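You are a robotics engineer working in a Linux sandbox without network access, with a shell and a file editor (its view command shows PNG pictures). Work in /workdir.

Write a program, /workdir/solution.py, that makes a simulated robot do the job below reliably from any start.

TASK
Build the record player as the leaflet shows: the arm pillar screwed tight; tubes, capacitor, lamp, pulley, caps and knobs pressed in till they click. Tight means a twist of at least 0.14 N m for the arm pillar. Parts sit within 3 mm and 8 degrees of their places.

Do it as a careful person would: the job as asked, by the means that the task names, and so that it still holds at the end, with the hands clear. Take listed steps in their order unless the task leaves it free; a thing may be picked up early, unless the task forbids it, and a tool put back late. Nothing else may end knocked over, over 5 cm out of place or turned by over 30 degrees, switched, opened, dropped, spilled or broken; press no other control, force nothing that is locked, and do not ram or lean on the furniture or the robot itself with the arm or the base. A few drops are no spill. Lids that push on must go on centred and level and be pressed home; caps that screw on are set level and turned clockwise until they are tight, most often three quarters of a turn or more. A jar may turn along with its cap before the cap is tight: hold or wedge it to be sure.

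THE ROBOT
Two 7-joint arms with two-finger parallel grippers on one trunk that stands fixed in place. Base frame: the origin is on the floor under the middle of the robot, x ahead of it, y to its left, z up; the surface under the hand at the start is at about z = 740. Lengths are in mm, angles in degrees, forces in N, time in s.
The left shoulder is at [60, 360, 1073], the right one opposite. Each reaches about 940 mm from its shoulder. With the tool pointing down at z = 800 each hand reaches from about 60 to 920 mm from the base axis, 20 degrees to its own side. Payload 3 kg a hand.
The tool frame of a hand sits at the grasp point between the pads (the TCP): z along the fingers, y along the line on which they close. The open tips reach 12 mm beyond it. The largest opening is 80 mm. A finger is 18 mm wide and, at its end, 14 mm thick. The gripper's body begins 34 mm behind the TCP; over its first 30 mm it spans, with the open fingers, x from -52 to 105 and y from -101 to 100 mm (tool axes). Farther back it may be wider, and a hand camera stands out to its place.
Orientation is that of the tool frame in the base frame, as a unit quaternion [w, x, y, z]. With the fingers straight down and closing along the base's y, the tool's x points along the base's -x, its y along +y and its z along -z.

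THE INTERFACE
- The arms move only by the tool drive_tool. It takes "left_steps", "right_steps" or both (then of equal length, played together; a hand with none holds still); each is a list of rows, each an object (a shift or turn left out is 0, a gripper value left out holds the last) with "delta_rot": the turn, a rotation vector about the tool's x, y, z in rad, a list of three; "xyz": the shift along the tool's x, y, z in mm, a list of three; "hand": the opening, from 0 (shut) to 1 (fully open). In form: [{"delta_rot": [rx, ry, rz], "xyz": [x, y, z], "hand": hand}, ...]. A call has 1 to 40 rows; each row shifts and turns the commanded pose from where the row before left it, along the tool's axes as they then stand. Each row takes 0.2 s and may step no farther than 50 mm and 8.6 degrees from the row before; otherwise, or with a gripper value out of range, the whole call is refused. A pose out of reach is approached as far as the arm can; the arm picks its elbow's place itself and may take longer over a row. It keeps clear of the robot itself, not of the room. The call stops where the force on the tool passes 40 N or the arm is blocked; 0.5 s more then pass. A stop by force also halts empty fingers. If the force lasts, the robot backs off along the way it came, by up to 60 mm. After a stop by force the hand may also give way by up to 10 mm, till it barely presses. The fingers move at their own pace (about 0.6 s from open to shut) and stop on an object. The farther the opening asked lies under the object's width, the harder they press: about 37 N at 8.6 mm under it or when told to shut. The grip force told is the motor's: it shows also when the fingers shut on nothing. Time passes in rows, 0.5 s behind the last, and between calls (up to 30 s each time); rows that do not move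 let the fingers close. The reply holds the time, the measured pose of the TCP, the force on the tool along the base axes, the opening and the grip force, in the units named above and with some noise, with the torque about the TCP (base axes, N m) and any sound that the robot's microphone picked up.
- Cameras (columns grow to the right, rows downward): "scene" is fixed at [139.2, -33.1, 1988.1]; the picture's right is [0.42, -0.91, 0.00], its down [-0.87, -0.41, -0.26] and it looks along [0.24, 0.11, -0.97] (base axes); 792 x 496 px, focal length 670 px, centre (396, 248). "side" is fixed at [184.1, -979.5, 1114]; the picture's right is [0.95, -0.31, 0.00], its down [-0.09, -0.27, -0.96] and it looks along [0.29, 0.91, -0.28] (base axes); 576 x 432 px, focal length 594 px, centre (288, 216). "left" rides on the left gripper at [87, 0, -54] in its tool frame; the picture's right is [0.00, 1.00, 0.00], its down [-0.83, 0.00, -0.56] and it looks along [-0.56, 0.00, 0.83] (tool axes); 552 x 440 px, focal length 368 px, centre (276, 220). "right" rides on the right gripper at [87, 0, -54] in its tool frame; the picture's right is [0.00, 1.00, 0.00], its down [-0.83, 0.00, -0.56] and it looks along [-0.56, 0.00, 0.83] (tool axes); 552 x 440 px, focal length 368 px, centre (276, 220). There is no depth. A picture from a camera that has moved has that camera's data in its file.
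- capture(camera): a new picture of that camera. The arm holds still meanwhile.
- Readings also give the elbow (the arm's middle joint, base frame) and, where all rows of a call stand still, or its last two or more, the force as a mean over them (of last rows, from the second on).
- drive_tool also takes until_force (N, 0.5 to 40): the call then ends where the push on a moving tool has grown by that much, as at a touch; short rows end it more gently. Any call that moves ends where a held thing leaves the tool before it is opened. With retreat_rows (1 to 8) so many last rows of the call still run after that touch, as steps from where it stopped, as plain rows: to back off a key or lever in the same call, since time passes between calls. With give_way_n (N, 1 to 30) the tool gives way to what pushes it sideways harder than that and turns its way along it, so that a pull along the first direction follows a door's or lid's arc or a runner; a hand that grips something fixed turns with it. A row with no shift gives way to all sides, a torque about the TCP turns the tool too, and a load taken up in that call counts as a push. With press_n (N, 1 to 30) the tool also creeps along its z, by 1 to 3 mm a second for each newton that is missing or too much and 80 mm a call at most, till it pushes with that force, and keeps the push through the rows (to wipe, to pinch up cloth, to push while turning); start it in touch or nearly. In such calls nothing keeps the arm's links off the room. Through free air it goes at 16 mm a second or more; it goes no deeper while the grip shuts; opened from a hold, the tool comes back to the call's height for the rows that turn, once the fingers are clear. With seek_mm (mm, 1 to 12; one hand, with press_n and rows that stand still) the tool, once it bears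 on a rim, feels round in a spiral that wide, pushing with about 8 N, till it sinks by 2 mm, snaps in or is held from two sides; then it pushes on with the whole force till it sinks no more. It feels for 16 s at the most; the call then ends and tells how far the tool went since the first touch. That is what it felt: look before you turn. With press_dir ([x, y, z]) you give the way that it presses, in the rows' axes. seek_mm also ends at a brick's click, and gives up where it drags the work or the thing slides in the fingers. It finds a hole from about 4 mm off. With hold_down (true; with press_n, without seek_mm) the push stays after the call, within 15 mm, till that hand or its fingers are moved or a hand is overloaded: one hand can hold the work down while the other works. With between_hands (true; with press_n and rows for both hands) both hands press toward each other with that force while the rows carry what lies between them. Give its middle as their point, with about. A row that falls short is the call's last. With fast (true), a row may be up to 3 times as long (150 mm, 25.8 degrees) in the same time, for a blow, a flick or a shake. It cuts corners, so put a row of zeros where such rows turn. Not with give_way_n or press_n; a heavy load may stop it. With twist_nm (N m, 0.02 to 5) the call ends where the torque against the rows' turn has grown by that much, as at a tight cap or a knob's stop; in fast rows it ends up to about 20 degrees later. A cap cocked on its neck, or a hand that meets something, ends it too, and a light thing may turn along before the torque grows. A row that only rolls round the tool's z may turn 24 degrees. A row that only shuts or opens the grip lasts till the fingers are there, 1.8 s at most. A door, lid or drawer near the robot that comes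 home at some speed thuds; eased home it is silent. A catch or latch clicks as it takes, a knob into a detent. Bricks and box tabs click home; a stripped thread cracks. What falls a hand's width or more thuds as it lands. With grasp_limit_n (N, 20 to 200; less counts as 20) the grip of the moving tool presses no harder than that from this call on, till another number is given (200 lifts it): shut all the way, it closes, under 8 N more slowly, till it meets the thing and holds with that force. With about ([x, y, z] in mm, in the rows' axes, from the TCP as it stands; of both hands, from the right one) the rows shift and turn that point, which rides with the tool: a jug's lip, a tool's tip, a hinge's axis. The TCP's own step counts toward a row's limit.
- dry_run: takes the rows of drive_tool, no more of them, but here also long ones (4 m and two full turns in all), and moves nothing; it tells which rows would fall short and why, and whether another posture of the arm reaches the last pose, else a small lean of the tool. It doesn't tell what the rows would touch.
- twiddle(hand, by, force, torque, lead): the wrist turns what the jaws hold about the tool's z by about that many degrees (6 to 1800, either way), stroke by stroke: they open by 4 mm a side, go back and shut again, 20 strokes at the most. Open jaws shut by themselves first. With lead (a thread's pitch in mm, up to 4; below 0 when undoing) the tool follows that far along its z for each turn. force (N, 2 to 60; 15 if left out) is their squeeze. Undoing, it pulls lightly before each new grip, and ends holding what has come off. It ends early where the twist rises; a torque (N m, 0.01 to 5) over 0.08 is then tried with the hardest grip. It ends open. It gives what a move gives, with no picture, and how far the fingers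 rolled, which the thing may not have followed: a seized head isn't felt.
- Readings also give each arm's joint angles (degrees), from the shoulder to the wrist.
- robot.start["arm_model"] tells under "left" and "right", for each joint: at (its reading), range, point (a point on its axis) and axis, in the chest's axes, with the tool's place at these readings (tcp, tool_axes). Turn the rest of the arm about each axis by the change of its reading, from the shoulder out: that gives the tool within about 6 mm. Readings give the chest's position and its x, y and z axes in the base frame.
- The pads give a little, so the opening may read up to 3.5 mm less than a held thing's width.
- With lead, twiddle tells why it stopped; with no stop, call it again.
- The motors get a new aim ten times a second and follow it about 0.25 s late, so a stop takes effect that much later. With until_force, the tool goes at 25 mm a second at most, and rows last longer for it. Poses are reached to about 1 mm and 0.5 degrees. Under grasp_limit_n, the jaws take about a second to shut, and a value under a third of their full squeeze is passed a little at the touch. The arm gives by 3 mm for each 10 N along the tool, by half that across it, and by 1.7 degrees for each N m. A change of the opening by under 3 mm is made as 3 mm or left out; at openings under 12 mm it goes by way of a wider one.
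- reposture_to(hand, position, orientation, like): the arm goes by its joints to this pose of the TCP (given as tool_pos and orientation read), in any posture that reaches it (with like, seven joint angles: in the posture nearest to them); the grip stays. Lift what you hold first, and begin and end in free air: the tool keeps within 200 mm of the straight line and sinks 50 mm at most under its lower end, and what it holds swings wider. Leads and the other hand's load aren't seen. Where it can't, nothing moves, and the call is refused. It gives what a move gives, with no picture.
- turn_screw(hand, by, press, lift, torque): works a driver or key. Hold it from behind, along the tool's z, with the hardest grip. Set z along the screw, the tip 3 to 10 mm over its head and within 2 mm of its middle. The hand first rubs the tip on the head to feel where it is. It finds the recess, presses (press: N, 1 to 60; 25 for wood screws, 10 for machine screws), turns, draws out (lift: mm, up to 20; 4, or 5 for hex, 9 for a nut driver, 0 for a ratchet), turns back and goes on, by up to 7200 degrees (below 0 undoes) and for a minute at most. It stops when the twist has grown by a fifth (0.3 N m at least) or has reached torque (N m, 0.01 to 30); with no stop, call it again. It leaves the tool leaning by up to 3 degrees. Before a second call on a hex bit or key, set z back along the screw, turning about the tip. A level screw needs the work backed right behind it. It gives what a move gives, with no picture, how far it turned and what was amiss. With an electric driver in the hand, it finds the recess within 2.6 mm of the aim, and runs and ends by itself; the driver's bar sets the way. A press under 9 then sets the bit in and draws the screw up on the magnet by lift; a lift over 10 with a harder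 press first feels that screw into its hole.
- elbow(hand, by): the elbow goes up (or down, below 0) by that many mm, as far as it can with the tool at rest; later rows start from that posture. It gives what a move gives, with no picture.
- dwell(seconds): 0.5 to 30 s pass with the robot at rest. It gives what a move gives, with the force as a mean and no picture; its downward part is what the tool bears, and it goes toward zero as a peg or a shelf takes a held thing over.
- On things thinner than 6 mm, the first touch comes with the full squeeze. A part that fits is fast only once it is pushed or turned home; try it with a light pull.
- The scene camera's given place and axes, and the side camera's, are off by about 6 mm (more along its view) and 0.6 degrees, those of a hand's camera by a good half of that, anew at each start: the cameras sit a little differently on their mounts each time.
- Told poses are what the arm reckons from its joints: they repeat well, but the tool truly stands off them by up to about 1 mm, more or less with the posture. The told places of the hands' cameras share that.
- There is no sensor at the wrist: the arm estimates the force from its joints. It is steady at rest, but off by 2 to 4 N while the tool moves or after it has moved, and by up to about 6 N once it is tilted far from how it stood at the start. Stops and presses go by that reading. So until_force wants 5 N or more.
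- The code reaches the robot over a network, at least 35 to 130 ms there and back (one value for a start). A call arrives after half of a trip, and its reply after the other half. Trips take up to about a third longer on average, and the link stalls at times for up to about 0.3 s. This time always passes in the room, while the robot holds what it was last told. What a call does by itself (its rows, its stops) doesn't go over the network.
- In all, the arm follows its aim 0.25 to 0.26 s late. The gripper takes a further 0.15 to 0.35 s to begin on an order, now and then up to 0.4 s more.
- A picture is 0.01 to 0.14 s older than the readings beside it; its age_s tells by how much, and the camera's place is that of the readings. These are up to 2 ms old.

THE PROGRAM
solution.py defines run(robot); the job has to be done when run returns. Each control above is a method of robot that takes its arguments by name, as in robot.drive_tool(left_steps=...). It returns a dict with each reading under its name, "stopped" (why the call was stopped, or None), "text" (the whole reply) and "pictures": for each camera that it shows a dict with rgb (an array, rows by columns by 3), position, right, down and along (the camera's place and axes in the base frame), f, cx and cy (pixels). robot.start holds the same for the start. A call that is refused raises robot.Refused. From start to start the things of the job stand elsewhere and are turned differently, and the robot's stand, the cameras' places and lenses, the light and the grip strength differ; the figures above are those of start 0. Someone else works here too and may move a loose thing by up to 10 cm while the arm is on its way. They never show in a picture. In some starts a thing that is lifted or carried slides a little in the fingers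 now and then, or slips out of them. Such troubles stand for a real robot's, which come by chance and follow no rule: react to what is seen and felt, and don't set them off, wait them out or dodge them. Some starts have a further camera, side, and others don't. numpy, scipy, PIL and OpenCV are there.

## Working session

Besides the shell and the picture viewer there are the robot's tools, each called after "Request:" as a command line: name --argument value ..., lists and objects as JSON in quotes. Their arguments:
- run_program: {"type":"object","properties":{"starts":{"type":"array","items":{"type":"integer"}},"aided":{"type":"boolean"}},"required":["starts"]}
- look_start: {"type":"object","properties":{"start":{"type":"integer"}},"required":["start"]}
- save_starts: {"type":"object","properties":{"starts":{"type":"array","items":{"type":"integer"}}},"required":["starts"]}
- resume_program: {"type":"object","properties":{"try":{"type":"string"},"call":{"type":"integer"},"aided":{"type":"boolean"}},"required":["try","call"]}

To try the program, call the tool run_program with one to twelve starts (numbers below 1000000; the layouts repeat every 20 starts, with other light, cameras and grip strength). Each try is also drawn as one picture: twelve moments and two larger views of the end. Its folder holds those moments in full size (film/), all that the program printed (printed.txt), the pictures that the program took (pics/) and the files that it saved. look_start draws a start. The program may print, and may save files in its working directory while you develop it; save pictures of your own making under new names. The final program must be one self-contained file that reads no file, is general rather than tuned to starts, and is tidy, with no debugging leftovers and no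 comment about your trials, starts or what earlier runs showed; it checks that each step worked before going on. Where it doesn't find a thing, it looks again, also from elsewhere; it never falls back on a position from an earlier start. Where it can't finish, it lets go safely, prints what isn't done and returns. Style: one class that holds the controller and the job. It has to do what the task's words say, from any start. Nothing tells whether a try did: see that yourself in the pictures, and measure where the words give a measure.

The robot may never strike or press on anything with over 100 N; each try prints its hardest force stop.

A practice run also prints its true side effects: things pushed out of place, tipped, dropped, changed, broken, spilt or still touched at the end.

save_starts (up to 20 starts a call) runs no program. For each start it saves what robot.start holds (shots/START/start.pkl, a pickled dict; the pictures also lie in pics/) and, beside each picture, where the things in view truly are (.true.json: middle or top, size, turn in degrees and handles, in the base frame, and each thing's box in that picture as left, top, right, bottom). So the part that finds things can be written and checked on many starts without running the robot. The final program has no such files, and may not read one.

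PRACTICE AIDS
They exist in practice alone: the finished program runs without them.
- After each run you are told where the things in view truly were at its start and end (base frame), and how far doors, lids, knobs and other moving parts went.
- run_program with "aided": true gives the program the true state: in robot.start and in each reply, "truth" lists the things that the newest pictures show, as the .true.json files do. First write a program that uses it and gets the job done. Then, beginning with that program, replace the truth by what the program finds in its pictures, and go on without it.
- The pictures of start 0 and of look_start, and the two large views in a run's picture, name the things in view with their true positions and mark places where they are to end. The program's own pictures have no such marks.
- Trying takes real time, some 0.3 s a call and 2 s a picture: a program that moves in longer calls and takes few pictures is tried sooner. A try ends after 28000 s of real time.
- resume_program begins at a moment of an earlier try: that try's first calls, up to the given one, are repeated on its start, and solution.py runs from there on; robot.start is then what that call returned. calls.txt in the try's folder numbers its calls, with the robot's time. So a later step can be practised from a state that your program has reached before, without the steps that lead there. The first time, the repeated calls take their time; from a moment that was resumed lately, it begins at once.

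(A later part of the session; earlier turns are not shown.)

```bash
cd /workdir; sed -n 48,68p src/30_find.py; cat src/40_arms.py
```

```text
    def find_leaflet(self, views):
        """The leaflet that leans behind the chassis."""
        half, found = LEAFLET_HALF, [(0.3, None)]
        for yaw, place in self.find_patches(views, self.deck.p + [260, 0, -DECK_HEIGHT], (130, 250), ((0, -half), (30, half)),
                                            ((-25, -half - 30), (30, half + 30)), range(-30, 31, 2), [self.deck]):
            for aside in (0, -25, 25):
                R = turn("z", yaw)
                board = Record(name="leaflet", shape=LEAFLET, p=place + aside * R[:, 1], R=R @ turn("y", LEAFLET_LEAN))
                found.append((self.fit(views, board, [self.deck], (6, 15, 0.5, 0, 1, 2), (14, 10, 6, 3, 2), R), board))
        return max(found, key=lambda item: item[0])[1]

    def expect(self, view, things):
        """The picture that the known things and the fingers should give: log colours and indices."""
        height, width = view.rgb.shape[:2]
        pixels = np.stack(np.meshgrid(np.arange(1.5, width, 4), np.arange(1.5, height, 4)), -1)
        _, colour, index = self.cast(view, pixels.reshape(-1, 2), things + [view.fingers])
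        colour, index = colour.reshape(*pixels.shape[:2], 3), index.reshape(pixels.shape[:2])
        return [cv2.resize(image.astype(np.float32), (width, height), interpolation=cv2.INTER_NEAREST) for image in (colour, index)]

    def balance(self, view, things):

    # ------------------------------------------------------------------ the arms' geometry

    def read_arm(self, side, sign):
        model, chest = self.robot.start["arm_model"][side], np.array(self.robot.start["chest position"])
        axes = unit(np.array(model["axis"]))
        tool = Rotation.from_matrix(np.array(model["tool_axes"]).T).as_matrix()
        return Record(side=side, sign=sign, zero=np.radians(model["at"]), limits=np.radians(model["range"]),
                      points=chest + model["point"], axes=axes, tcp=chest + model["tcp"], tool=tool, load=None)

    @staticmethod
    def forward(arm, q):
        """For rows of joint angles: the tool's places and axes, and the joints' points and axes."""
        R, shift = np.tile(np.eye(3), (len(q), 1, 1)), np.zeros((len(q), 3))
        points, axes = [], []
        for point, axis, angle in zip(arm.points, arm.axes, (q - arm.zero).T):
            points.append(R @ point + shift)
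            axes.append(R @ axis)
            R = R @ spin(np.outer(angle, axis))
            shift = points[-1] - R @ point
        return R @ arm.tcp + shift, R @ arm.tool, np.stack(points, 1), np.stack(axes, 1)

    def inverse(self, arm, p, R, q, rounds=30):
        """Joint angles that give the tool's poses, found from q on with its swivel kept, and whether they do."""
        swivel = q[:, 2].copy()
        for left in range(rounds, -1, -1):
            tool_p, tool_R, points, axes = self.forward(arm, q)
            error = np.c_[(p - tool_p) / 300, rotvec(R @ tool_R.swapaxes(1, 2))]
            if left:
                J = np.concatenate([np.cross(axes, tool_p[:, None] - points) / 300, axes], 2).swapaxes(1, 2)
                wish = np.zeros_like(q)
                wish[:, 2] = 0.4 * (swivel - q[:, 2]) * (left > 4)
                rest = error[..., None] - J @ wish[..., None]
                step = wish + (J.swapaxes(1, 2) @ np.linalg.solve(J @ J.swapaxes(1, 2) + 1e-3 * np.eye(6), rest))[..., 0]
                q = np.clip(q + step / np.maximum(1, np.abs(step).max(1, keepdims=True) / 0.4), *arm.limits.T)
        return q, np.linalg.norm(error, axis=1) < 0.003

    def postures(self, arm, p, R):
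        """The easiest posture for each of the tool's poses, and what it costs (inf where there is none)."""
        swivels = (0.0, -0.6, 0.6)
        p, R = np.tile(p, (len(swivels), 1)), np.tile(R, (len(swivels), 1, 1))
        q = np.tile(NEAT_POSTURE, (len(p), 1))
        wrist = p - 200 * R[:, :, 2] - arm.points[0]
        q[:, 0] = np.arctan2(wrist[:, 1], wrist[:, 0]) * arm.axes[0, 2]
        _, tool, _, axes = self.forward(arm, q)
        rest = tool.swapaxes(1, 2) @ R
        roll = np.arctan2(rest[:, 1, 0] - rest[:, 0, 1], rest[:, 0, 0] + rest[:, 1, 1])
        middle = arm.limits[6].mean()
        q[:, 6] = (roll * (axes[0, 6] @ tool[0, :, 2]) - middle + np.pi) % (2 * np.pi) - np.pi + middle
        q[:, 2] = np.repeat(swivels, len(p) // len(swivels))
        q, reached = self.inverse(arm, p, R, q)
        cost = np.where(reached, self.strain(arm, q), np.inf).reshape(len(swivels), -1)
        best, poses = cost.argmin(0), np.arange(cost.shape[1])
        return q.reshape(len(swivels), -1, 7)[best, poses], cost[best, poses]

    @staticmethod
    def strain(arm, q):
        """The cost of postures: joints near their limits, a straight wrist or elbow, a twisted arm."""
        spare = np.degrees(np.minimum(q - arm.limits[:, 0], arm.limits[:, 1] - q))
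        spare[:, 3] = np.minimum(spare[:, 3], np.degrees(q[:, 3]) - 24)
        spare[:, 5] = np.minimum(spare[:, 5], np.degrees(q[:, 5]) - 10)
        cost = 2 * np.exp(-spare / 8).sum(1) + 0.5 * q[:, 2] ** 2 + 0.15 * q[:, 4] ** 2 + 0.02 * (q[:, 6] - arm.limits[6].mean()) ** 2
        return np.where(spare.min(1) > 4, cost, np.inf)

    # ------------------------------------------------------------------ keeping clear

    def distance(self, points, things, most=60.0):
        """The distance of points from the nearest of the things (below 0 inside), up to a limit."""
        flat = points.reshape(-1, 3)
        nearest = np.full(len(flat), most)
        span_low, span_high = flat.min(0) - most, flat.max(0) + most
        for thing in things:
            low, high = self.bounds(thing.shape)
            middle, half = thing.p + thing.R @ (low + high) / 2, np.abs(thing.R) @ (high - low) / 2
            if (middle + half < span_low).any() or (middle - half > span_high).any():
                continue
            near = np.flatnonzero((np.abs(flat - middle) < half + most).all(1))
            x, y, z = ((flat[near] - thing.p) @ thing.R).T
            best = nearest[near]
            for s in thing.shape:
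                gaps = [np.maximum(s.low[2] - z, z - s.high[2])]
                if s.round:
                    gaps.append(np.hypot(x - s.at[0], y - s.at[1]) - max(s.r0, s.r1))
                else:
                    gaps += [np.maximum(s.low[0] - x, x - s.high[0]), np.maximum(s.low[1] - y, y - s.high[1])]
                outside = np.sqrt(sum(np.maximum(gap, 0) ** 2 for gap in gaps))
                best = np.minimum(best, np.where(outside > 0, outside, np.max(gaps, 0)))
            nearest[near] = best
        return nearest.reshape(points.shape[:-1])

    @staticmethod
    def skin(shape, step):
        """Points all over the surface of a shape."""
        points = []
        for s in shape:
            lines = [np.linspace(low, high, math.ceil((high - low) / step) + 1) for low, high in zip(s.low, s.high)]
            grid = np.stack(np.meshgrid(*lines), -1).reshape(-1, 3)
            grid = grid[((grid == s.low) | (grid == s.high)).any(1)]
            if s.round:
                out = grid[:, :2] - s.at
                grid[:, :2] = s.at + unit(out) * np.abs(out).max(1, keepdims=True)
            points.append(grid)
        return np.vstack(points)

    def arm_balls(self, arm, q):
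        """The middles (posture, ball, xyz) and the radii of balls that enclose the arm, the hand's last."""
        p, R, points, axes = self.forward(arm, q)
        backward = {4: points[:, 3] - points[:, 4], 6: -R[:, :, 2]}
        for joint, way in backward.items():
            axes[:, joint] *= np.sign((axes[:, joint] * way).sum(1, keepdims=True))
        middles = [points[:, joint] + along * axes[:, axis] for joint, axis, along, _ in ARM_BALLS]
        return np.stack(middles + [p - 60 * R[:, :, 2]], 1), np.array([ball[3] for ball in ARM_BALLS] + [125.0])

    def arm_gaps(self, arm, q, things, other_q=None):
        """How far the arm's links stay from everything, the other arm included, in each posture."""
        other = self.other(arm)
        middles, radii = self.arm_balls(arm, q)
        links = np.minimum(self.distance(middles[:, :-1], things + self.surroundings, 160.0), middles[:, :-1, 2] - self.table)
        links[:, :3] = np.minimum(links[:, :3], self.distance(middles[:, :3], self.columns, 160.0))
        others, other_radii = self.arm_balls(other, (other.rest if other_q is None else other_q)[None])
        apart = np.linalg.norm(middles[:, :, None] - others[0], axis=3) - other_radii - 30
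        return np.minimum((links - radii[:-1]).min(1), (apart.min(2) - radii).min(1))

    def other(self, arm):
        return next(other for other in self.arms if other is not arm)

    def hand_gaps(self, arm, p, R, things, most):
        """How far the hand with its load stays from the table and from the things, in each of the tool's poses."""
        points = self.skin(HAND + mirrored(arm.width, fingertip() + STEM), 16.0)
        if arm.load:
            points = np.vstack([points, self.skin(arm.load.shape, 10.0) @ arm.load.R.T + arm.load.p])
        placed = p[:, None] + points @ R.swapaxes(1, 2)
        return np.minimum(placed[..., 2] - self.table, self.distance(placed, things, most)).min(1)

    def path_gaps(self, arm, q, other_q):
        """How far the whole arm stays from everything in each posture."""
        hand = self.hand_gaps(arm, *self.forward(arm, q)[:2], self.things() + self.surroundings + self.columns, 60.0)
        return np.minimum(hand, self.arm_gaps(arm, q, self.things(), other_q))

    # ------------------------------------------------------------------ moving

    def absorb(self, reply):
        for arm in self.arms:
            w, x, y, z = reply[f"{arm.side}_orientation"]
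            arm.p, arm.R = np.array(reply[f"{arm.side}_tool_pos"], float), Rotation.from_quat([x, y, z, w]).as_matrix()
            arm.q, arm.width = np.radians(reply[f"{arm.side}_joint angles"]), reply[f"{arm.side}_grip_width"]
            arm.force = np.array(reply[f"{arm.side}_contact_force"])
        self.heard += "".join(line for line in reply.get("text", "").splitlines() if line.startswith("heard"))
        return reply

    def command(self, control, **arguments):
        """Calls one of the robot's controls, and makes sure that the hands still hold what they held."""
        reply = self.absorb(getattr(self.robot, control)(**arguments))
        self.watch(control, arguments, reply)  #D
        for arm in self.arms:
            if arm.load and (arm.width < 0.55 * arm.load.width or "left the tool" in (reply["stopped"] or "")):
                name, arm.load = arm.load.name, None
                self.mishap = arm.p - 20 * UP
                raise Trouble(f"the {name} slipped out of the fingers")
        return reply

    def drive(self, arm, rows, **stops):
        return self.command("drive_tool", **{f"{arm.side}_steps": rows}, **stops)

    def pause(self, arm, rows=1):
        return self.drive(arm, [{"xyz": [0, 0, 0]}] * rows)

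    def follow(self, arm, places, ways, **stops):
        """Moves the tool through these poses, a row to each; gives the reply."""
        places, ways = np.vstack([arm.p, places]), np.concatenate([arm.R[None], ways])
        shifts = np.einsum("ni,nij->nj", np.diff(places, axis=0), ways[:-1])
        rotations = rotvec(ways[:-1].swapaxes(1, 2) @ ways[1:])
        rows = [{"xyz": shift.tolist(), "delta_rot": rotation.tolist()} for shift, rotation in zip(shifts, rotations)]
        for first in range(0, len(rows), 40):
            reply = self.drive(arm, rows[first:first + 40], **stops)
            if reply["stopped"]:
                break
        return reply

    def glide(self, arm, p, R=None, step=30.0, **stops):
        """Moves the tool along a straight line; gives the reply."""
        rotation = np.zeros(3) if R is None else rotvec(arm.R.T @ R)
        count = max(1, math.ceil(np.linalg.norm(p - arm.p) / step), math.ceil(np.degrees(np.linalg.norm(rotation)) / 6))
        shares = np.arange(1, count + 1)[:, None] / count
        return self.follow(arm, arm.p + shares * (p - arm.p), arm.R @ spin(shares * rotation), **stops)

    def barred(self, arm, p, R, step, force):
        """Goes slowly toward a pose; tells whether something bars the way. One stop alone may be the joints' friction."""
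        stops = []
        while self.glide(arm, p, R, step, until_force=force)["stopped"]:
            if stops and np.linalg.norm(arm.p - stops[-1]) < 1 or len(stops) > 2:
                return True
            self.log('   touch', arm.p - p, arm.force)  #D
            stops.append(arm.p)
        return False

    def lower(self, arm, p, R, force=8.0):
        """Goes down slowly, the last of the way gently; tells how far short of the place something stopped it."""
        for height, step in ((5.0, CAUTIOUS), (0.0, GENTLE)):
            if arm.p[2] > p[2] + height and self.barred(arm, p + height * UP, R, step, force):
                return arm.p[2] - p[2]
        return 0.0

    def approach(self, arm, p, R):
        """Goes slowly to a place where nothing should be."""
        if self.barred(arm, p, R, CAUTIOUS, 10):
            raise Trouble("the hand met something on its way")

    def rise(self, arm, height):
        """Goes straight up, slowly at first."""
        start = arm.p
        for way, step in ((min(height, 24), 4), (height, 15)):
            if start[2] + way > arm.p[2] + 2 and self.glide(arm, start + way * UP, step=step)["stopped"] and arm.p[2] < start[2] + way / 2:
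                raise Trouble("the hand is held back on its way up")

    def aim(self, arm, p, R):
        """Brings the tool to a pose as exactly as it goes."""
        for _ in range(4):
            if np.linalg.norm(p - arm.p) < 0.25 and np.degrees(np.linalg.norm(rotvec(arm.R.T @ R))) < 0.25:
                break
            self.approach(arm, p, R)
            self.pause(arm, 2)

    def set_opening(self, arm, opening, **limits):
        self.drive(arm, [{"hand": float(np.clip(opening / 80, 0, 1))}], **limits)

    def raised(self, arm, q, height):
        """The posture in which the tool stands higher up, drawn in as far as it has to be."""
        p, R = self.forward(arm, q[None])[:2]
        inward = unit((arm.points[0] - p[0]) * [1, 1, 0])
        targets = np.r_[p[0, :2], max(p[0, 2], height)] + np.outer([0, 40, 90], inward)
        found, reached = self.inverse(arm, targets, np.tile(R, (3, 1, 1)), np.tile(q, (3, 1)))
        return found[reached][0] if reached.any() else q

    def travel(self, arm, goal):
        """Brings the arm into a posture by the first route that keeps well clear of everything."""
        other = self.other(arm)
        if goal is not arm.rest and np.abs(other.q - other.rest).max() > 0.1:
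            self.travel(other, other.rest)
        best, most = None, -np.inf
        for route in self.routes(arm, arm.q, goal):
            path = np.vstack([np.linspace(a, b, 2 + int(np.abs(b - a).max() / 0.05)) for a, b in zip(route, route[1:])])
            gaps, p = self.path_gaps(arm, path, other.q), self.forward(arm, path)[0]
            near_ends = np.min([gaps[end] - 3 + 0.1 * np.linalg.norm(p - p[end], axis=1) for end in (0, -1)], 0)
            margin = (gaps - np.minimum(near_ends, 45.0)).min()
            if margin > most and (gaps > np.minimum(near_ends, 12.0)).all():
                best, most = route, margin
            if most > 0:
                break
        if best is None:
            raise Trouble("there is no clear way for the arm")
        for a, b in zip(best, best[1:]):
            for q in np.linspace(a, b, 2 + int(np.abs(b - a).max() / 1.2))[1:]:
                self.reposture(arm, q)

    def routes(self, arm, start, goal):
        """Lists of postures to go through, the lowest and most direct first."""
        yield [start, goal]
        for height in self.table + np.array([180.0, 250.0, 340.0]):
            up, over = self.raised(arm, start, height), self.raised(arm, goal, height)
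            yield from ([start, up, goal], [start, over, goal], [start, up, over, goal])
        for roll in (up[6], over[6]):
            yield [start, up, np.r_[arm.rest[:6], roll], over, goal]
        for share, detour in zip(np.tile([0.2, 0.5, 0.8], 15), np.random.default_rng(0).normal(0, 0.35, (45, 7))):
            via = start + share * (goal - start) + detour
            if np.isfinite(self.strain(arm, via[None])[0]):
                yield [start, via, goal]

    def reposture(self, arm, q, halvings=2):
        """Goes to a posture by the joints; in shorter moves if the robot sees no way to do it in one."""
        if np.abs(q - arm.q).max() < 0.01:
            return
        p, R = self.forward(arm, q[None])[:2]
        x, y, z, w = Rotation.from_matrix(R[0]).as_quat().tolist()
        try:
            reply = self.command("reposture_to", hand=arm.side, position=p[0].tolist(), orientation=[w, x, y, z],
                                 like=np.degrees(q).tolist())
        except self.robot.Refused:
            self.log('   refused', arm.side, np.degrees(arm.q), np.degrees(q), halvings)  #D
            if not halvings:
                raise
            self.reposture(arm, (arm.q + q) / 2, halvings - 1)
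            return self.reposture(arm, q, halvings - 1)
        if reply["stopped"]:
            raise Trouble(f"the arm was stopped on its way: {reply['stopped']}")

    def low_way(self, arm, goal, bow):
        """The postures, a row apart, in which the load goes along a line or bow to a goal, just clear of everything; or None."""
        centre, (p, R) = self.middle(arm.load), self.forward(arm, np.linspace(arm.q, goal, 21))[:2]
        start, end = (p + R @ centre)[[0, -1]]
        turning = 20 * np.degrees(np.linalg.norm(rotvec(R[1:] @ R[:-1].swapaxes(1, 2)), axis=1)).max()
        share = np.linspace(0, 1, 3 + int(max(turning / 5, math.hypot(*(end - start)[:2], 3 * bow) / CARRYING)))[:, None]
        q, ends = arm.q + share * (goal - arm.q), p[[0, -1], 2]
        R = self.forward(arm, q)[1]
        p = start + share * (end - start) + bow * np.sin(np.pi * share) * unit(np.cross(UP, end - start)) - R @ centre
        p[:, 2], rows = self.table, np.arange(len(p))
        p[[0, -1], 2], tight = ends, rows
        while len(tight) and p[:, 2].max() < self.table + 400:
            lack = LEEWAY - self.hand_gaps(arm, p[tight], R[tight], self.things(), LEEWAY)
            p[tight, 2] += lack + 3 * (lack > 0)
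            tight = tight[lack > 0]
        for _ in range(5):
            heights = (p[:, 2] - CARRYING * np.maximum(np.abs(rows - rows[:, None]) - 1, 0)).max(1)
            q, reached = self.inverse(arm, np.c_[p[:, :2], heights], R, q)
            if not (reached.all() and np.isfinite(self.strain(arm, q)).all() and np.abs(np.diff(q, axis=0)).max() < 0.3):
                return None
            gaps = self.path_gaps(arm, q, self.other(arm).q)
            if gaps.min() > 1:
                return q
            p[gaps < 8, 2] = (heights + 16 - gaps)[gaps < 8]
        return None

    def hazard(self, arm, q):
        """How much the load would risk on a way if it fell: by its height, and by the nearness of the table's edge."""
        p, R = self.forward(arm, q)[:2]
        middles = p + R @ self.middle(arm.load)
        room = self.distance(middles * [1, 1, 0] + self.table * UP, self.surroundings + list(filter(None, [self.leaflet])), 200.0)
        return ((middles[:, 2] - self.table) / np.maximum(room, 10)).sum()

    def carry(self, arm, p, R, like):
        """Takes the load to just above a pose of the tool, low and at an easy pace, so that it wouldn't fall far if it slipped."""
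        goal = self.inverse(arm, p[None], R[None], like[None])[0][0]
        ways = [q for q in (self.low_way(arm, goal, bow) for bow in (0, 60, -60, 130, -130, 220, -220)) if q is not None]
        if not ways:
            raise Trouble(f"there is no clear way to carry the {arm.load.name}")
        way = min(ways, key=lambda q: self.hazard(arm, q))
        self.log('   way', len(ways), len(way), self.hazard(arm, way), self.forward(arm, way)[0][::4, 2] - self.table)  #D
        self.rise(arm, self.forward(arm, way[:1])[0][0, 2] - arm.p[2])
        for leg in np.array_split(way[1:], math.ceil(len(way) / 12)):
            places, axes = self.forward(arm, leg)[:2]
            if self.follow(arm, places, axes)["stopped"]:
                raise Trouble(f"the arm was stopped while it carried the {arm.load.name}")
            self.log('   carry', len(leg), np.degrees(arm.q - leg[-1]), np.linalg.norm(arm.p - places[-1]))  #D
            self.swivel(arm, leg[-1])

    def swivel(self, arm, q):
        """Brings back an elbow that has strayed from a posture, with the tool all but at rest."""
        count = int(np.abs(q - arm.q).max() / 0.25)
        if count:
            p, R = self.forward(arm, np.tile(q, (count + 1, 1)))[:2]
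            for between in self.inverse(arm, p, R, np.linspace(arm.q, q, count + 2)[1:])[0]:
                self.reposture(arm, between)

    def park(self):
        for arm in sorted(self.arms, key=lambda arm: -arm.sign * arm.p[1]):
            self.travel(arm, arm.rest)
```

```bash
cd /workdir; cat src/45_look.py src/50_plan.py
```

```text
    # ------------------------------------------------------------------ looking

    def read_camera(self, arm):
        """Where the hand's camera is said to sit in the tool's frame."""
        picture = self.robot.start["pictures"][arm.side]
        axes = Rotation.from_matrix(np.array([picture["right"], picture["down"], picture["along"]]).T).as_matrix()
        return Record(p=(picture["position"] - arm.p) @ arm.R, R=arm.R.T @ axes)

    def look(self, arm):
        """Takes a picture with the arm's camera, once the arm has come to rest."""
        self.pause(arm, 2)
        reply = self.robot.capture(camera=arm.side)
        self.keep(arm, reply)  #D
        return self.view_of(arm, reply["pictures"][arm.side])

    def view_of(self, arm, picture):
        rgb = picture["rgb"].astype(np.float32)
        view = Record(arm=arm, rgb=rgb, smooth=cv2.GaussianBlur(picture["rgb"], (0, 0), 1.5),
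                      f=picture["f"], centre=np.array([picture["cx"], picture["cy"]]) - 0.5,
                      fingers=Record(shape=mirrored(arm.width, FINGER_SEEN), p=arm.p, R=arm.R))
        self.mount(view)
        return view

    @staticmethod
    def mount(view):
        """Puts a view's camera on the hand, as well as its place there is known."""
        tool, camera = view.fingers, view.arm.camera
        view.p, view.R = tool.p + tool.R @ camera.p, tool.R @ camera.R

    def look_from(self, arm, q):
        self.travel(arm, q)
        return self.look(arm)

    def survey(self, shift=0):
        """Pictures of the whole table from high above; with a shift, from other places."""
        views = []
        for arm in self.arms:
            for x, y, tilt, yaw in ((420, 470, 32, 0), (570, 470, 12, 0), (540, 150, 12, -15), (420, 150, 32, -15)):
                R = turn("z", (yaw + shift / 3) * arm.sign) @ turn("y", tilt) @ TOOL_DOWN
                p = np.array([x, (y - shift) * arm.sign, self.table + 410]) - R @ arm.camera.p
                views.append(self.look_from(arm, self.postures(arm, p[None], R[None])[0][0]))
        return views

    def look_at(self, target, distance, yaw=None, slant=0.0, arms=None):
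        """Pictures of a point (one, or none if it can't be had) from the nearest clear pose to the wished one.

        yaw is the heading of the camera's view, slant how far it looks ahead instead of straight down.
        """
        grid = np.stack(np.meshgrid(np.arange(-180, 180, 20.0), [-10, 0, 12, 24, 34, 46], [1, 1.3]), -1).reshape(-1, 3)
        R = turn("z", grid[:, :1]) @ turn("y", 34 - grid[:, 1:2]) @ TOOL_DOWN
        wish = np.abs(grid[:, 1] - slant) / 20 + 3 * (grid[:, 2] - 1)
        if yaw is not None:
            wish += np.abs((grid[:, 0] - yaw + 180) % 360 - 180) / 25
        found = []
        for arm in arms or self.arms:
            eyes = target - distance * grid[:, 2:] * (R @ arm.camera.R[:, 2])
            q, cost = self.postures(arm, eyes - R @ arm.camera.p, R)
            cost += wish + np.linalg.norm(eyes - arm.p, axis=1) / 500
            found += [(cost[k], arm, q[k], eyes[k]) for k in np.flatnonzero(np.isfinite(cost))]
        for _, arm, q, eye in sorted(found, key=lambda item: item[0]):
            sight = np.linspace(eye, target, 40)[:-5]
            if self.distance(sight, self.things()).min() > 5 and self.path_gaps(arm, q[None], self.other(arm).rest)[0] > 30:
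                return [self.look_from(arm, q)]
        return []

    def look_twice(self, target, distance, slant):
        """Pictures of a point from two sides."""
        views = self.look_at(target, distance, None, slant)
        for first in list(views):
            yaw = math.degrees(math.atan2(first.R[1, 2], first.R[0, 2]))
            views += self.look_at(target, distance, yaw - math.copysign(90, yaw), slant, [first.arm])
        return views

    def scan(self, yaw=0.0, slant=0.0):
        """Pictures of the chassis and of the table all round it, near enough to tell the parts apart."""
        spots = [(170, 490), (0, 490), (-170, 490), (-170, 260), (0, 260), (170, 260), (170, 80), (-190, 80)]
        spots = [(x, y, -DECK_HEIGHT) for x, y in spots]
        if self.loose or self.built:
            spots += [(0, 80, DECK_HEIGHT), (340, 300, -DECK_HEIGHT), (340, 520, -DECK_HEIGHT)]
        return [view for arm in self.arms for spot in np.multiply(spots, [1, arm.sign, 1])
                for view in self.look_at(self.deck.p + self.deck.R @ spot, 280, yaw * arm.sign, slant, [arm])]

    def calibrate(self):
        """Finds how both cameras truly sit, and with that the chassis, from views of it all round."""
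        places = []
        for arm in self.arms:
            target = self.deck.p + self.deck.R @ [20, 20 * arm.sign, 0]
            sides = ((0, 0, 270), (80, 34, 250), (-80, 34, 250), (-130 * arm.sign, 0, 230), (0, 34, 220))
            views = [view for yaw, slant, distance in sides for view in self.look_at(target, distance, yaw, slant, [arm])]
            places += self.adjust_camera(arm, views)
        self.deck.p = np.mean([deck.p for deck in places], 0)
        self.deck.R = Rotation.from_matrix([deck.R for deck in places]).mean().as_matrix()
        self.deck.R = turn("z", np.degrees(rotvec(self.deck.R)[2]))
        self.table = self.deck.p[2] - DECK_HEIGHT
        self.surroundings = [Record(shape=SURROUNDINGS, p=self.deck.p, R=self.deck.R)]

    def adjust_camera(self, arm, views):
        """Sets the camera so that the chassis is level and alike in all views and the pads are in their place."""
        sights = []
        for view in views:
            deck = copy(self.deck)
            self.fit([view], deck, [], (4, 4, 4, 1, 1, 1), (16, 12, 8, 6))
            if self.fit([view], deck, [], (4, 4, 4, 1, 1, 1), (4, 3, 2, 1.5)) > 0.6:
                sights.append((view, (deck.p - view.p) @ view.R, view.R.T @ deck.R))
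        if len(sights) < 3:
            raise Trouble("the chassis doesn't show well enough to set the camera by")
        told = arm.camera

        def misfit(x, pads):
            arm.camera = camera = Record(p=told.p + x[:3], R=told.R @ spin(np.radians(x[3:6])))
            errors = [x[:3] / 3, x[3:6] / 0.5]
            if pads:
                errors += [(camera.p + camera.R @ pads.p) / 0.15, [np.degrees(rotvec(camera.R @ pads.R)[2]) / 0.07]]
            for view, p, R in sights:
                self.mount(view)
                errors += [(view.p + view.R @ p - self.deck.p - x[6:9]) / 0.5,
                           (np.degrees(rotvec(view.R @ R @ self.deck.R.T)) - x[9] * UP) / 0.1]
            return np.concatenate(errors)

        pads = None
        for _ in range(2):
            misfit(least_squares(misfit, np.zeros(10), loss="soft_l1", args=[pads]).x, pads)
            pads = pads or self.find_pads([view for view, _, _ in sights])
        return [Record(p=view.p + view.R @ p, R=view.R @ R) for view, p, R in sights]

    def find_pads(self, views):
        """The tool's pose in the camera's frame, by the outer edges of the pads, which all the views share."""
        view, tool = copy(views[0]), views[0].fingers
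        view.rgb = np.mean([view.rgb for view in views], 0)
        view.smooth = cv2.GaussianBlur(view.rgb, (0, 0), 1.5)
        low, high = self.bounds(tool.shape[:2])
        pads = Record(shape=[box(*zip(low, high), BLACK)], p=tool.p, R=tool.R)
        gap = box(*zip(low + [-1, 8, -1], high + [1, -8, 1]), GREY)
        for reach in (14, 12, 9, 6, 4, 3, 2, 1.5):
            view.fingers = Record(shape=[gap] + tool.shape[4:], p=pads.p, R=pads.R)
            self.fit([view], pads, [], (1, 1, 1, 0, 0, 0.3), (reach,), tool.R)
        return Record(p=(pads.p - view.p) @ view.R, R=view.R.T @ pads.R)

    # ------------------------------------------------------------------ choosing grasps

    @cache
    def holds(self, name, from_below=False):
        """The ways to hold a kind of part, in groups of one orientation: the tool's poses in its frame."""
        model, groups = KINDS[name], []
        body = Record(shape=HAND, p=np.zeros(3), R=np.eye(3))
        surface = self.skin(model.shape[:3] if name == "platter" else model.shape, 3.0)
        pitches = range(95, 270, 5) if from_below else range(-10, 21, 5) if name == "platter" else range(-90, 91, 5)
        for grip in model.grips:
            fingers = Record(shape=mirrored(grip.width, fingertip(around=2.0) + STEM), p=np.zeros(3), R=np.eye(3))
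            line = grip.at + np.outer(np.arange(grip.z0 + 0.25, grip.z1, 0.5), UP)
            heights = np.arange(grip.z0, grip.z1 + 9, 1.0 if grip.z1 - grip.z0 < 22 else 2.5) - 8 * from_below
            shifts = np.stack(np.meshgrid([0.0, -2.5, 2.5, -5.0, 5.0, -7.0, 7.0, -8.5, 8.5], 0.0, heights), -1).reshape(-1, 3)
            places = grip.at + shifts @ turn("z", grip.yaw).T
            near = surface[np.linalg.norm(surface[:, :2] - grip.at[:2], axis=1) < 45]
            for pitch in pitches:
                R = turn("z", grip.yaw) @ turn("y", pitch) @ TOOL_DOWN
                local = (line - places[:, None]) @ R
                touch = (np.abs(local[..., 0]) < 8) & (local[..., 2] > -6) & (local[..., 2] < 11)
                length = touch.sum(1) / 2
                middle = (local * touch[..., None]).sum(1) / np.maximum(touch.sum(1), 1)[:, None]
                cost = grip.cost + 5 * np.exp(-(length - 4) / 2.5) + ((middle - [0, 0, 3]) ** 2).sum(1) / 40
                cost += np.abs(shifts[:, 0]) / 10 + np.abs(places[:, 2] - surface[:, 2].mean()) / 30 + min(abs(pitch - 4), 90) / 30
                good = np.flatnonzero(length >= 4)
                own = (near - places[good, None]) @ R
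                good = good[(self.distance(own, [body], 5.0).min(1) > 4) & (self.distance(own, [fingers], 1.0).min(1) > -0.7)]
                if len(good):
                    groups.append(Record(R=R, p=places[good], cost=cost[good], width=grip.width, firm=grip.cost < SHAKY))
        return sorted(groups, key=lambda group: group.cost.min())

    def rough_holds(self, part):
        """Holds askew or by the ends, which do for shifting a round part that lies on its side."""
        surface, groups = self.skin(part.shape, 2.0), []
        length, across = np.ptp(surface[:, 2]), np.ptp(surface[:, 0])
        middle = np.mean(self.bounds(part.shape), 0)
        shifts = np.stack(np.meshgrid([0.0, -3, 3, -5.5, 5.5], 0.0, -np.arange(0.0, 9.0)), -1).reshape(-1, 3)
        for skew in range(0, 360, 15):
            upright = turn("x", skew) @ turn("y", -90) @ TOOL_DOWN
            local = (surface - middle) @ upright
            between = local[np.abs(local[:, 0]) < 11, 1]
            if np.ptp(between) + 2 * GAP > 80 or length > 1.6 * across and 30 < min(skew % 180, -skew % 180) < 90:
                continue
            places = middle + upright[:, 1] * (between.min() + between.max()) / 2 + shifts @ upright.T
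            cost = SHAKY + 3 * abs(math.sin(math.radians(2 * skew))) + np.abs(shifts) @ [0.4, 0, 0.25]
            groups += [Record(R=upright @ turn("y", lean), p=places, cost=cost + abs(lean) / 24, width=np.ptp(between), firm=False)
                       for lean in (0, -8, 8, -15, 15, -22, 22, -32, 32)]
        return sorted(groups, key=lambda group: group.cost[0])

    @staticmethod
    def ways(part):
        """The orientations that come to the same for a resting part; on a free spot any heading will do."""
        symmetry, anyhow = KINDS[part.name].symmetry, getattr(part, "anyhow", False)
        headings = turn("z", np.arange(0, 360, 10.0)[:, None])
        if not symmetry and abs(part.R[2, 2]) > 0.9:
            return part.R @ headings
        if symmetry:
            ways = part.R @ turn("z", np.arange(0, 360, 360 / symmetry)[:, None])
        else:
            level = unit(np.cross(UP, part.R[:, 2]))
            rolls = np.add.outer([0, 180], [0] if anyhow else [0, -6, 6, -12, 12, -18, 18]).reshape(-1, 1)
            ways = np.column_stack([np.cross(level, part.R[:, 2]), level, part.R[:, 2]]) @ turn("z", rolls)
        return (headings[::2, None] @ ways).reshape(-1, 3, 3) if anyhow else ways

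    def relief(self, middle, things, half=260):
        """The height of everything round a point, a cell to the mm, widened by each of the margins."""
        eye = Record(p=np.r_[middle[:2], 1e5], R=np.diag([1.0, -1.0, -1.0]), f=1e5 - self.table, centre=np.full(2, half))
        pixels = np.stack(np.meshgrid(*[np.arange(2 * half + 1.0)] * 2), -1).reshape(-1, 2)
        depth = self.cast(eye, pixels, things)[0]
        heights = (eye.p[2] + depth * self.rays(eye, pixels)[:, 2]).reshape(2 * half + 1, -1).astype(np.float32)
        widened = {}
        for margin in (1, 2, 3, 5, 8, 12):
            disc = np.hypot(*np.mgrid[-margin:margin + 1, -margin:margin + 1]) <= margin + 0.5
            widened[margin] = cv2.dilate(heights, disc.astype(np.uint8))
        return Record(middle=middle, half=half, heights=widened, top=heights.max())

    @staticmethod
    def headroom(relief, margin, points):
        """How far the lowest of each set of points stays above the widened relief."""
        column = np.clip(points[..., 0] - relief.middle[0] + relief.half + 0.5, 0, 2 * relief.half).astype(int)
        row = np.clip(relief.middle[1] - points[..., 1] + relief.half + 0.5, 0, 2 * relief.half).astype(int)
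        return (points[..., 2] - relief.heights[margin][row, column]).min(-1)

    @cache
    def finger_skin(self, opening, stroke):
        return self.skin(mirrored(opening, fingertip(stroke) + STEM), 4.0)

    def crowding(self, relief, p, R, opening, stroke=GAP + 0.5):
        """What it costs to bring the hand straight down to each of these places and shut it by a stroke (inf where it would touch)."""
        cost = np.zeros(len(p))
        groups = [(self.hand_skin[::17], HAND_ROOM[:1]), (self.finger_skin(opening, stroke), FINGER_ROOM), (self.hand_skin, HAND_ROOM)]
        for points, levels in groups:
            points = points @ R.T
            points = points[points[:, 2] < relief.top + 12 - p[:, 2].min()]
            left = np.flatnonzero(np.isfinite(cost))
            if len(points) and len(left):
                placed = (p[left, None] + points).astype(np.float32)
                for margin, room, price in levels:
                    cost[left[self.headroom(relief, margin, placed) < room]] += price
        return cost

    def stations(self, part, relief, hold, unseen):
        """For each way round of a resting part and each place of a hold: the cost of having the hand there."""
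        costs = []
        for R in self.ways(part):
            p, tool = part.p + hold.p @ R.T, R @ hold.R
            cost = np.full(len(p), np.inf)
            if tool[2, 2] < -0.1 and abs(tool[2, 1]) < 0.35:
                cost = self.crowding(relief, p, tool, hold.width + 2 * GAP) + 10 * abs(tool[2, 1])
                if unseen and np.isfinite(cost).any():
                    eye = p + tool @ self.arms[0].camera.p + NEAR * UP
                    sight = eye[:, None] + np.linspace(0, 0.85, 25)[:, None] * (p - eye)[:, None]
                    cost += unseen * (self.headroom(relief, 2, sight) < 5)
            costs.append(cost)
        return np.array(costs)

    def plan(self, ends, holds, others, worst=np.inf, arms=None):
        """The cheapest way for one hand to hold a part in each of these poses in turn, or None."""
        reliefs, best = [self.relief(end.p, others + self.columns) for end in ends], None
        for hold in map(copy, holds):
            costs = []
            for end, relief in zip(ends, reliefs):
                hopeful = hold.cost + sum(cost.min(0) for cost in costs) < worst
                hold.p, hold.cost, costs = hold.p[hopeful], hold.cost[hopeful], [cost[:, hopeful] for cost in costs]
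                if hopeful.any():
                    costs.append(self.stations(end, relief, hold, 2.0 * (end is not ends[-1])))
            if len(hold.p) and (hold.cost + sum(cost.min(0) for cost in costs)).min() < worst:
                for arm in arms or self.arms:
                    found = self.best_postures(arm, hold, ends, costs, others)
                    if found and found.cost < worst:
                        best, worst = found, found.cost
        if best:
            best.gaps = [self.widest_gap(best, end.p, way, relief) for end, way, relief in zip(ends, best.ways, reliefs)]
        return best

    def best_postures(self, arm, hold, ends, costs, others):
        """Adds the arm's part to the costs of a hold's stations, and picks the cheapest of them."""
        place, chosen = np.argmin(hold.cost + sum(cost.min(0) for cost in costs)), []
        for end, cost in zip(ends, costs):
            ways = self.ways(end)
            free = np.flatnonzero(np.isfinite(cost).any(1))
            p, R = end.p + ways[free] @ hold.p[place], ways[free] @ hold.R
            q, strain = self.postures(arm, p, R)
            above, reached = self.inverse(arm, p + HOVER * UP, R, q, 10)
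            gaps = np.minimum(self.arm_gaps(arm, q, others), self.arm_gaps(arm, above, others))
            strain += self.strain(arm, above) / 2 + np.where(reached & (gaps > 8), 3 * np.exp(-np.abs(gaps) / 15), np.inf)
            total = cost[free] + (strain + self.blame(arm, p, R))[:, None]
            chosen.append((total.min(0), ways[free][total.argmin(0)], above[total.argmin(0)]))
        total = hold.cost + sum(end[0] for end in chosen)
        place = total.argmin()
        if not np.isfinite(total[place]):
            return None
        return Record(arm=arm, cost=total[place], p=hold.p[place], R=hold.R, width=hold.width, firm=hold.firm, ends=ends,
                      ways=[end[1][place] for end in chosen], hovers=[end[2][place] for end in chosen])

    def blame(self, arm, p, R):
        """The further cost of poses of the tool like those in which something has gone wrong."""
        return 3.0 * sum((np.linalg.norm(p - failure.p, axis=1) < 25) & ((R * failure.R).sum((1, 2)) > 2.85)
                         for failure in self.failures if failure.arm is arm)

    def widest_gap(self, plan, place, way, relief):
        """The most room beside each pad that brings the fingers no nearer to anything than is safe."""
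        gaps = [min(gap, (80 - plan.width) / 2) for gap in (8.0, 6.0, 4.5, GAP)]
        costs = [self.crowding(relief, (place + way @ plan.p)[None], way @ plan.R, plan.width + 2 * gap)[0] for gap in gaps]
        return next(gap for gap, cost in zip(gaps, costs) if cost <= costs[-1] + 0.35 and cost < np.inf or gap == gaps[-1])

    def free_spots(self, part, near, others):
        """Open places on the table beside the chassis, the handiest first."""
        grid = np.stack(np.meshgrid(np.arange(-120, 121, 20), np.r_[-520:-279:20, 280:521:20], -DECK_HEIGHT), -1).reshape(-1, 3)
        spots = self.deck.p + grid @ self.deck.R.T
        room = self.distance(spots + 10 * UP, others, 250.0) - np.ptp(self.bounds(part.shape), axis=0).max() / 2
        merit = np.minimum(room, 100) - np.linalg.norm(spots - near, axis=1) / 20 - np.linalg.norm(grid - [-30, 0, 0], axis=1) / 30
        chosen = []
        for spot in spots[room > 5][np.argsort(-merit[room > 5])]:
            if len(chosen) < 5 and all(np.linalg.norm(spot - other) > 100 for other in chosen):
                chosen.append(spot)
        return chosen

    def rests(self, part, near, others, poses):
        """The part in each of the resting poses on each free spot."""
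        spots = self.free_spots(part, near, others)
        return [Record(name=part.name, shape=part.shape, p=spot + height * UP, R=R, anyhow=True, step=None)
                for R, height in poses for spot in spots]

    def plan_shift(self, part, rest, others, worst=np.inf):
        """A plan to bring a part to a free spot, by whatever hold."""
        holds = self.holds(part.name, part.R[2, 2] < -0.5)
        if not KINDS[part.name].symmetry and max(abs(part.R[2, 2]), abs(rest.R[2, 2])) < 0.9:
            holds = holds + self.rough_holds(part)
        return self.plan([part, rest], holds, others, worst)

    def plan_move(self, part, step):
        """A plan to the seat if there is a good one, else to a spot on the table from which it will go better."""
        others, goal = self.things(but=part), self.seat(step)
        goal.p = goal.p + (step.short or -1.5 * step.clicks) * UP
        firm = [hold for hold in self.holds(part.name) if hold.firm]
        best = self.plan([part, goal], firm, others)
        worst = best.cost - RELAY if best else np.inf
        poses = [pose for pose in self.resting_poses(part.name) if pose[0][2, 2] > max(part.R[2, 2] - 0.2, -0.5)]
        for rest in self.rests(part, part.p, others, poses[:1] if best else poses) if worst > 4 else ():
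            second = self.plan([rest, goal], firm, others, worst)
            if second:
                rest.R, rest.anyhow = second.ways[0], False
            if second or not best and rest.R[2, 2] > part.R[2, 2] + 0.5:
                first = self.plan_shift(part, rest, others, worst - second.cost + SHAKY if second else np.inf)
                if first:
                    first.then = second  #D
                    first.cost += RELAY + (second.cost if second else RELAY)
                    return first
        return best

    def plan_clearing(self, part):
        """A plan to take away the nearest loose neighbour of a part that the hand can't get at."""
        gaps = [(self.distance(self.middle(part)[None], [other], 200.0)[0], other) for other in self.loose if other is not part]
        for gap, other in sorted(gaps, key=lambda item: item[0]):
            others = self.things(but=other)
            for rest in self.rests(other, other.p, others, self.resting_poses(other.name)[:1]) if gap < 130 else ():
                plan = np.linalg.norm(rest.p - part.p) > 170 and self.plan_shift(other, rest, others)
                if plan:
                    return plan
        return None

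    def seat(self, step):
        """The pose in which a step's part is to end."""
        base = next(thing for thing in [self.deck] + self.built if thing.name == step.on)
        return Record(name=step.name, shape=KINDS[step.name].shape, p=base.p + base.R @ step.place,
                      R=base.R @ turn("z", step.yaw), base=base, step=step, tight=False)
```

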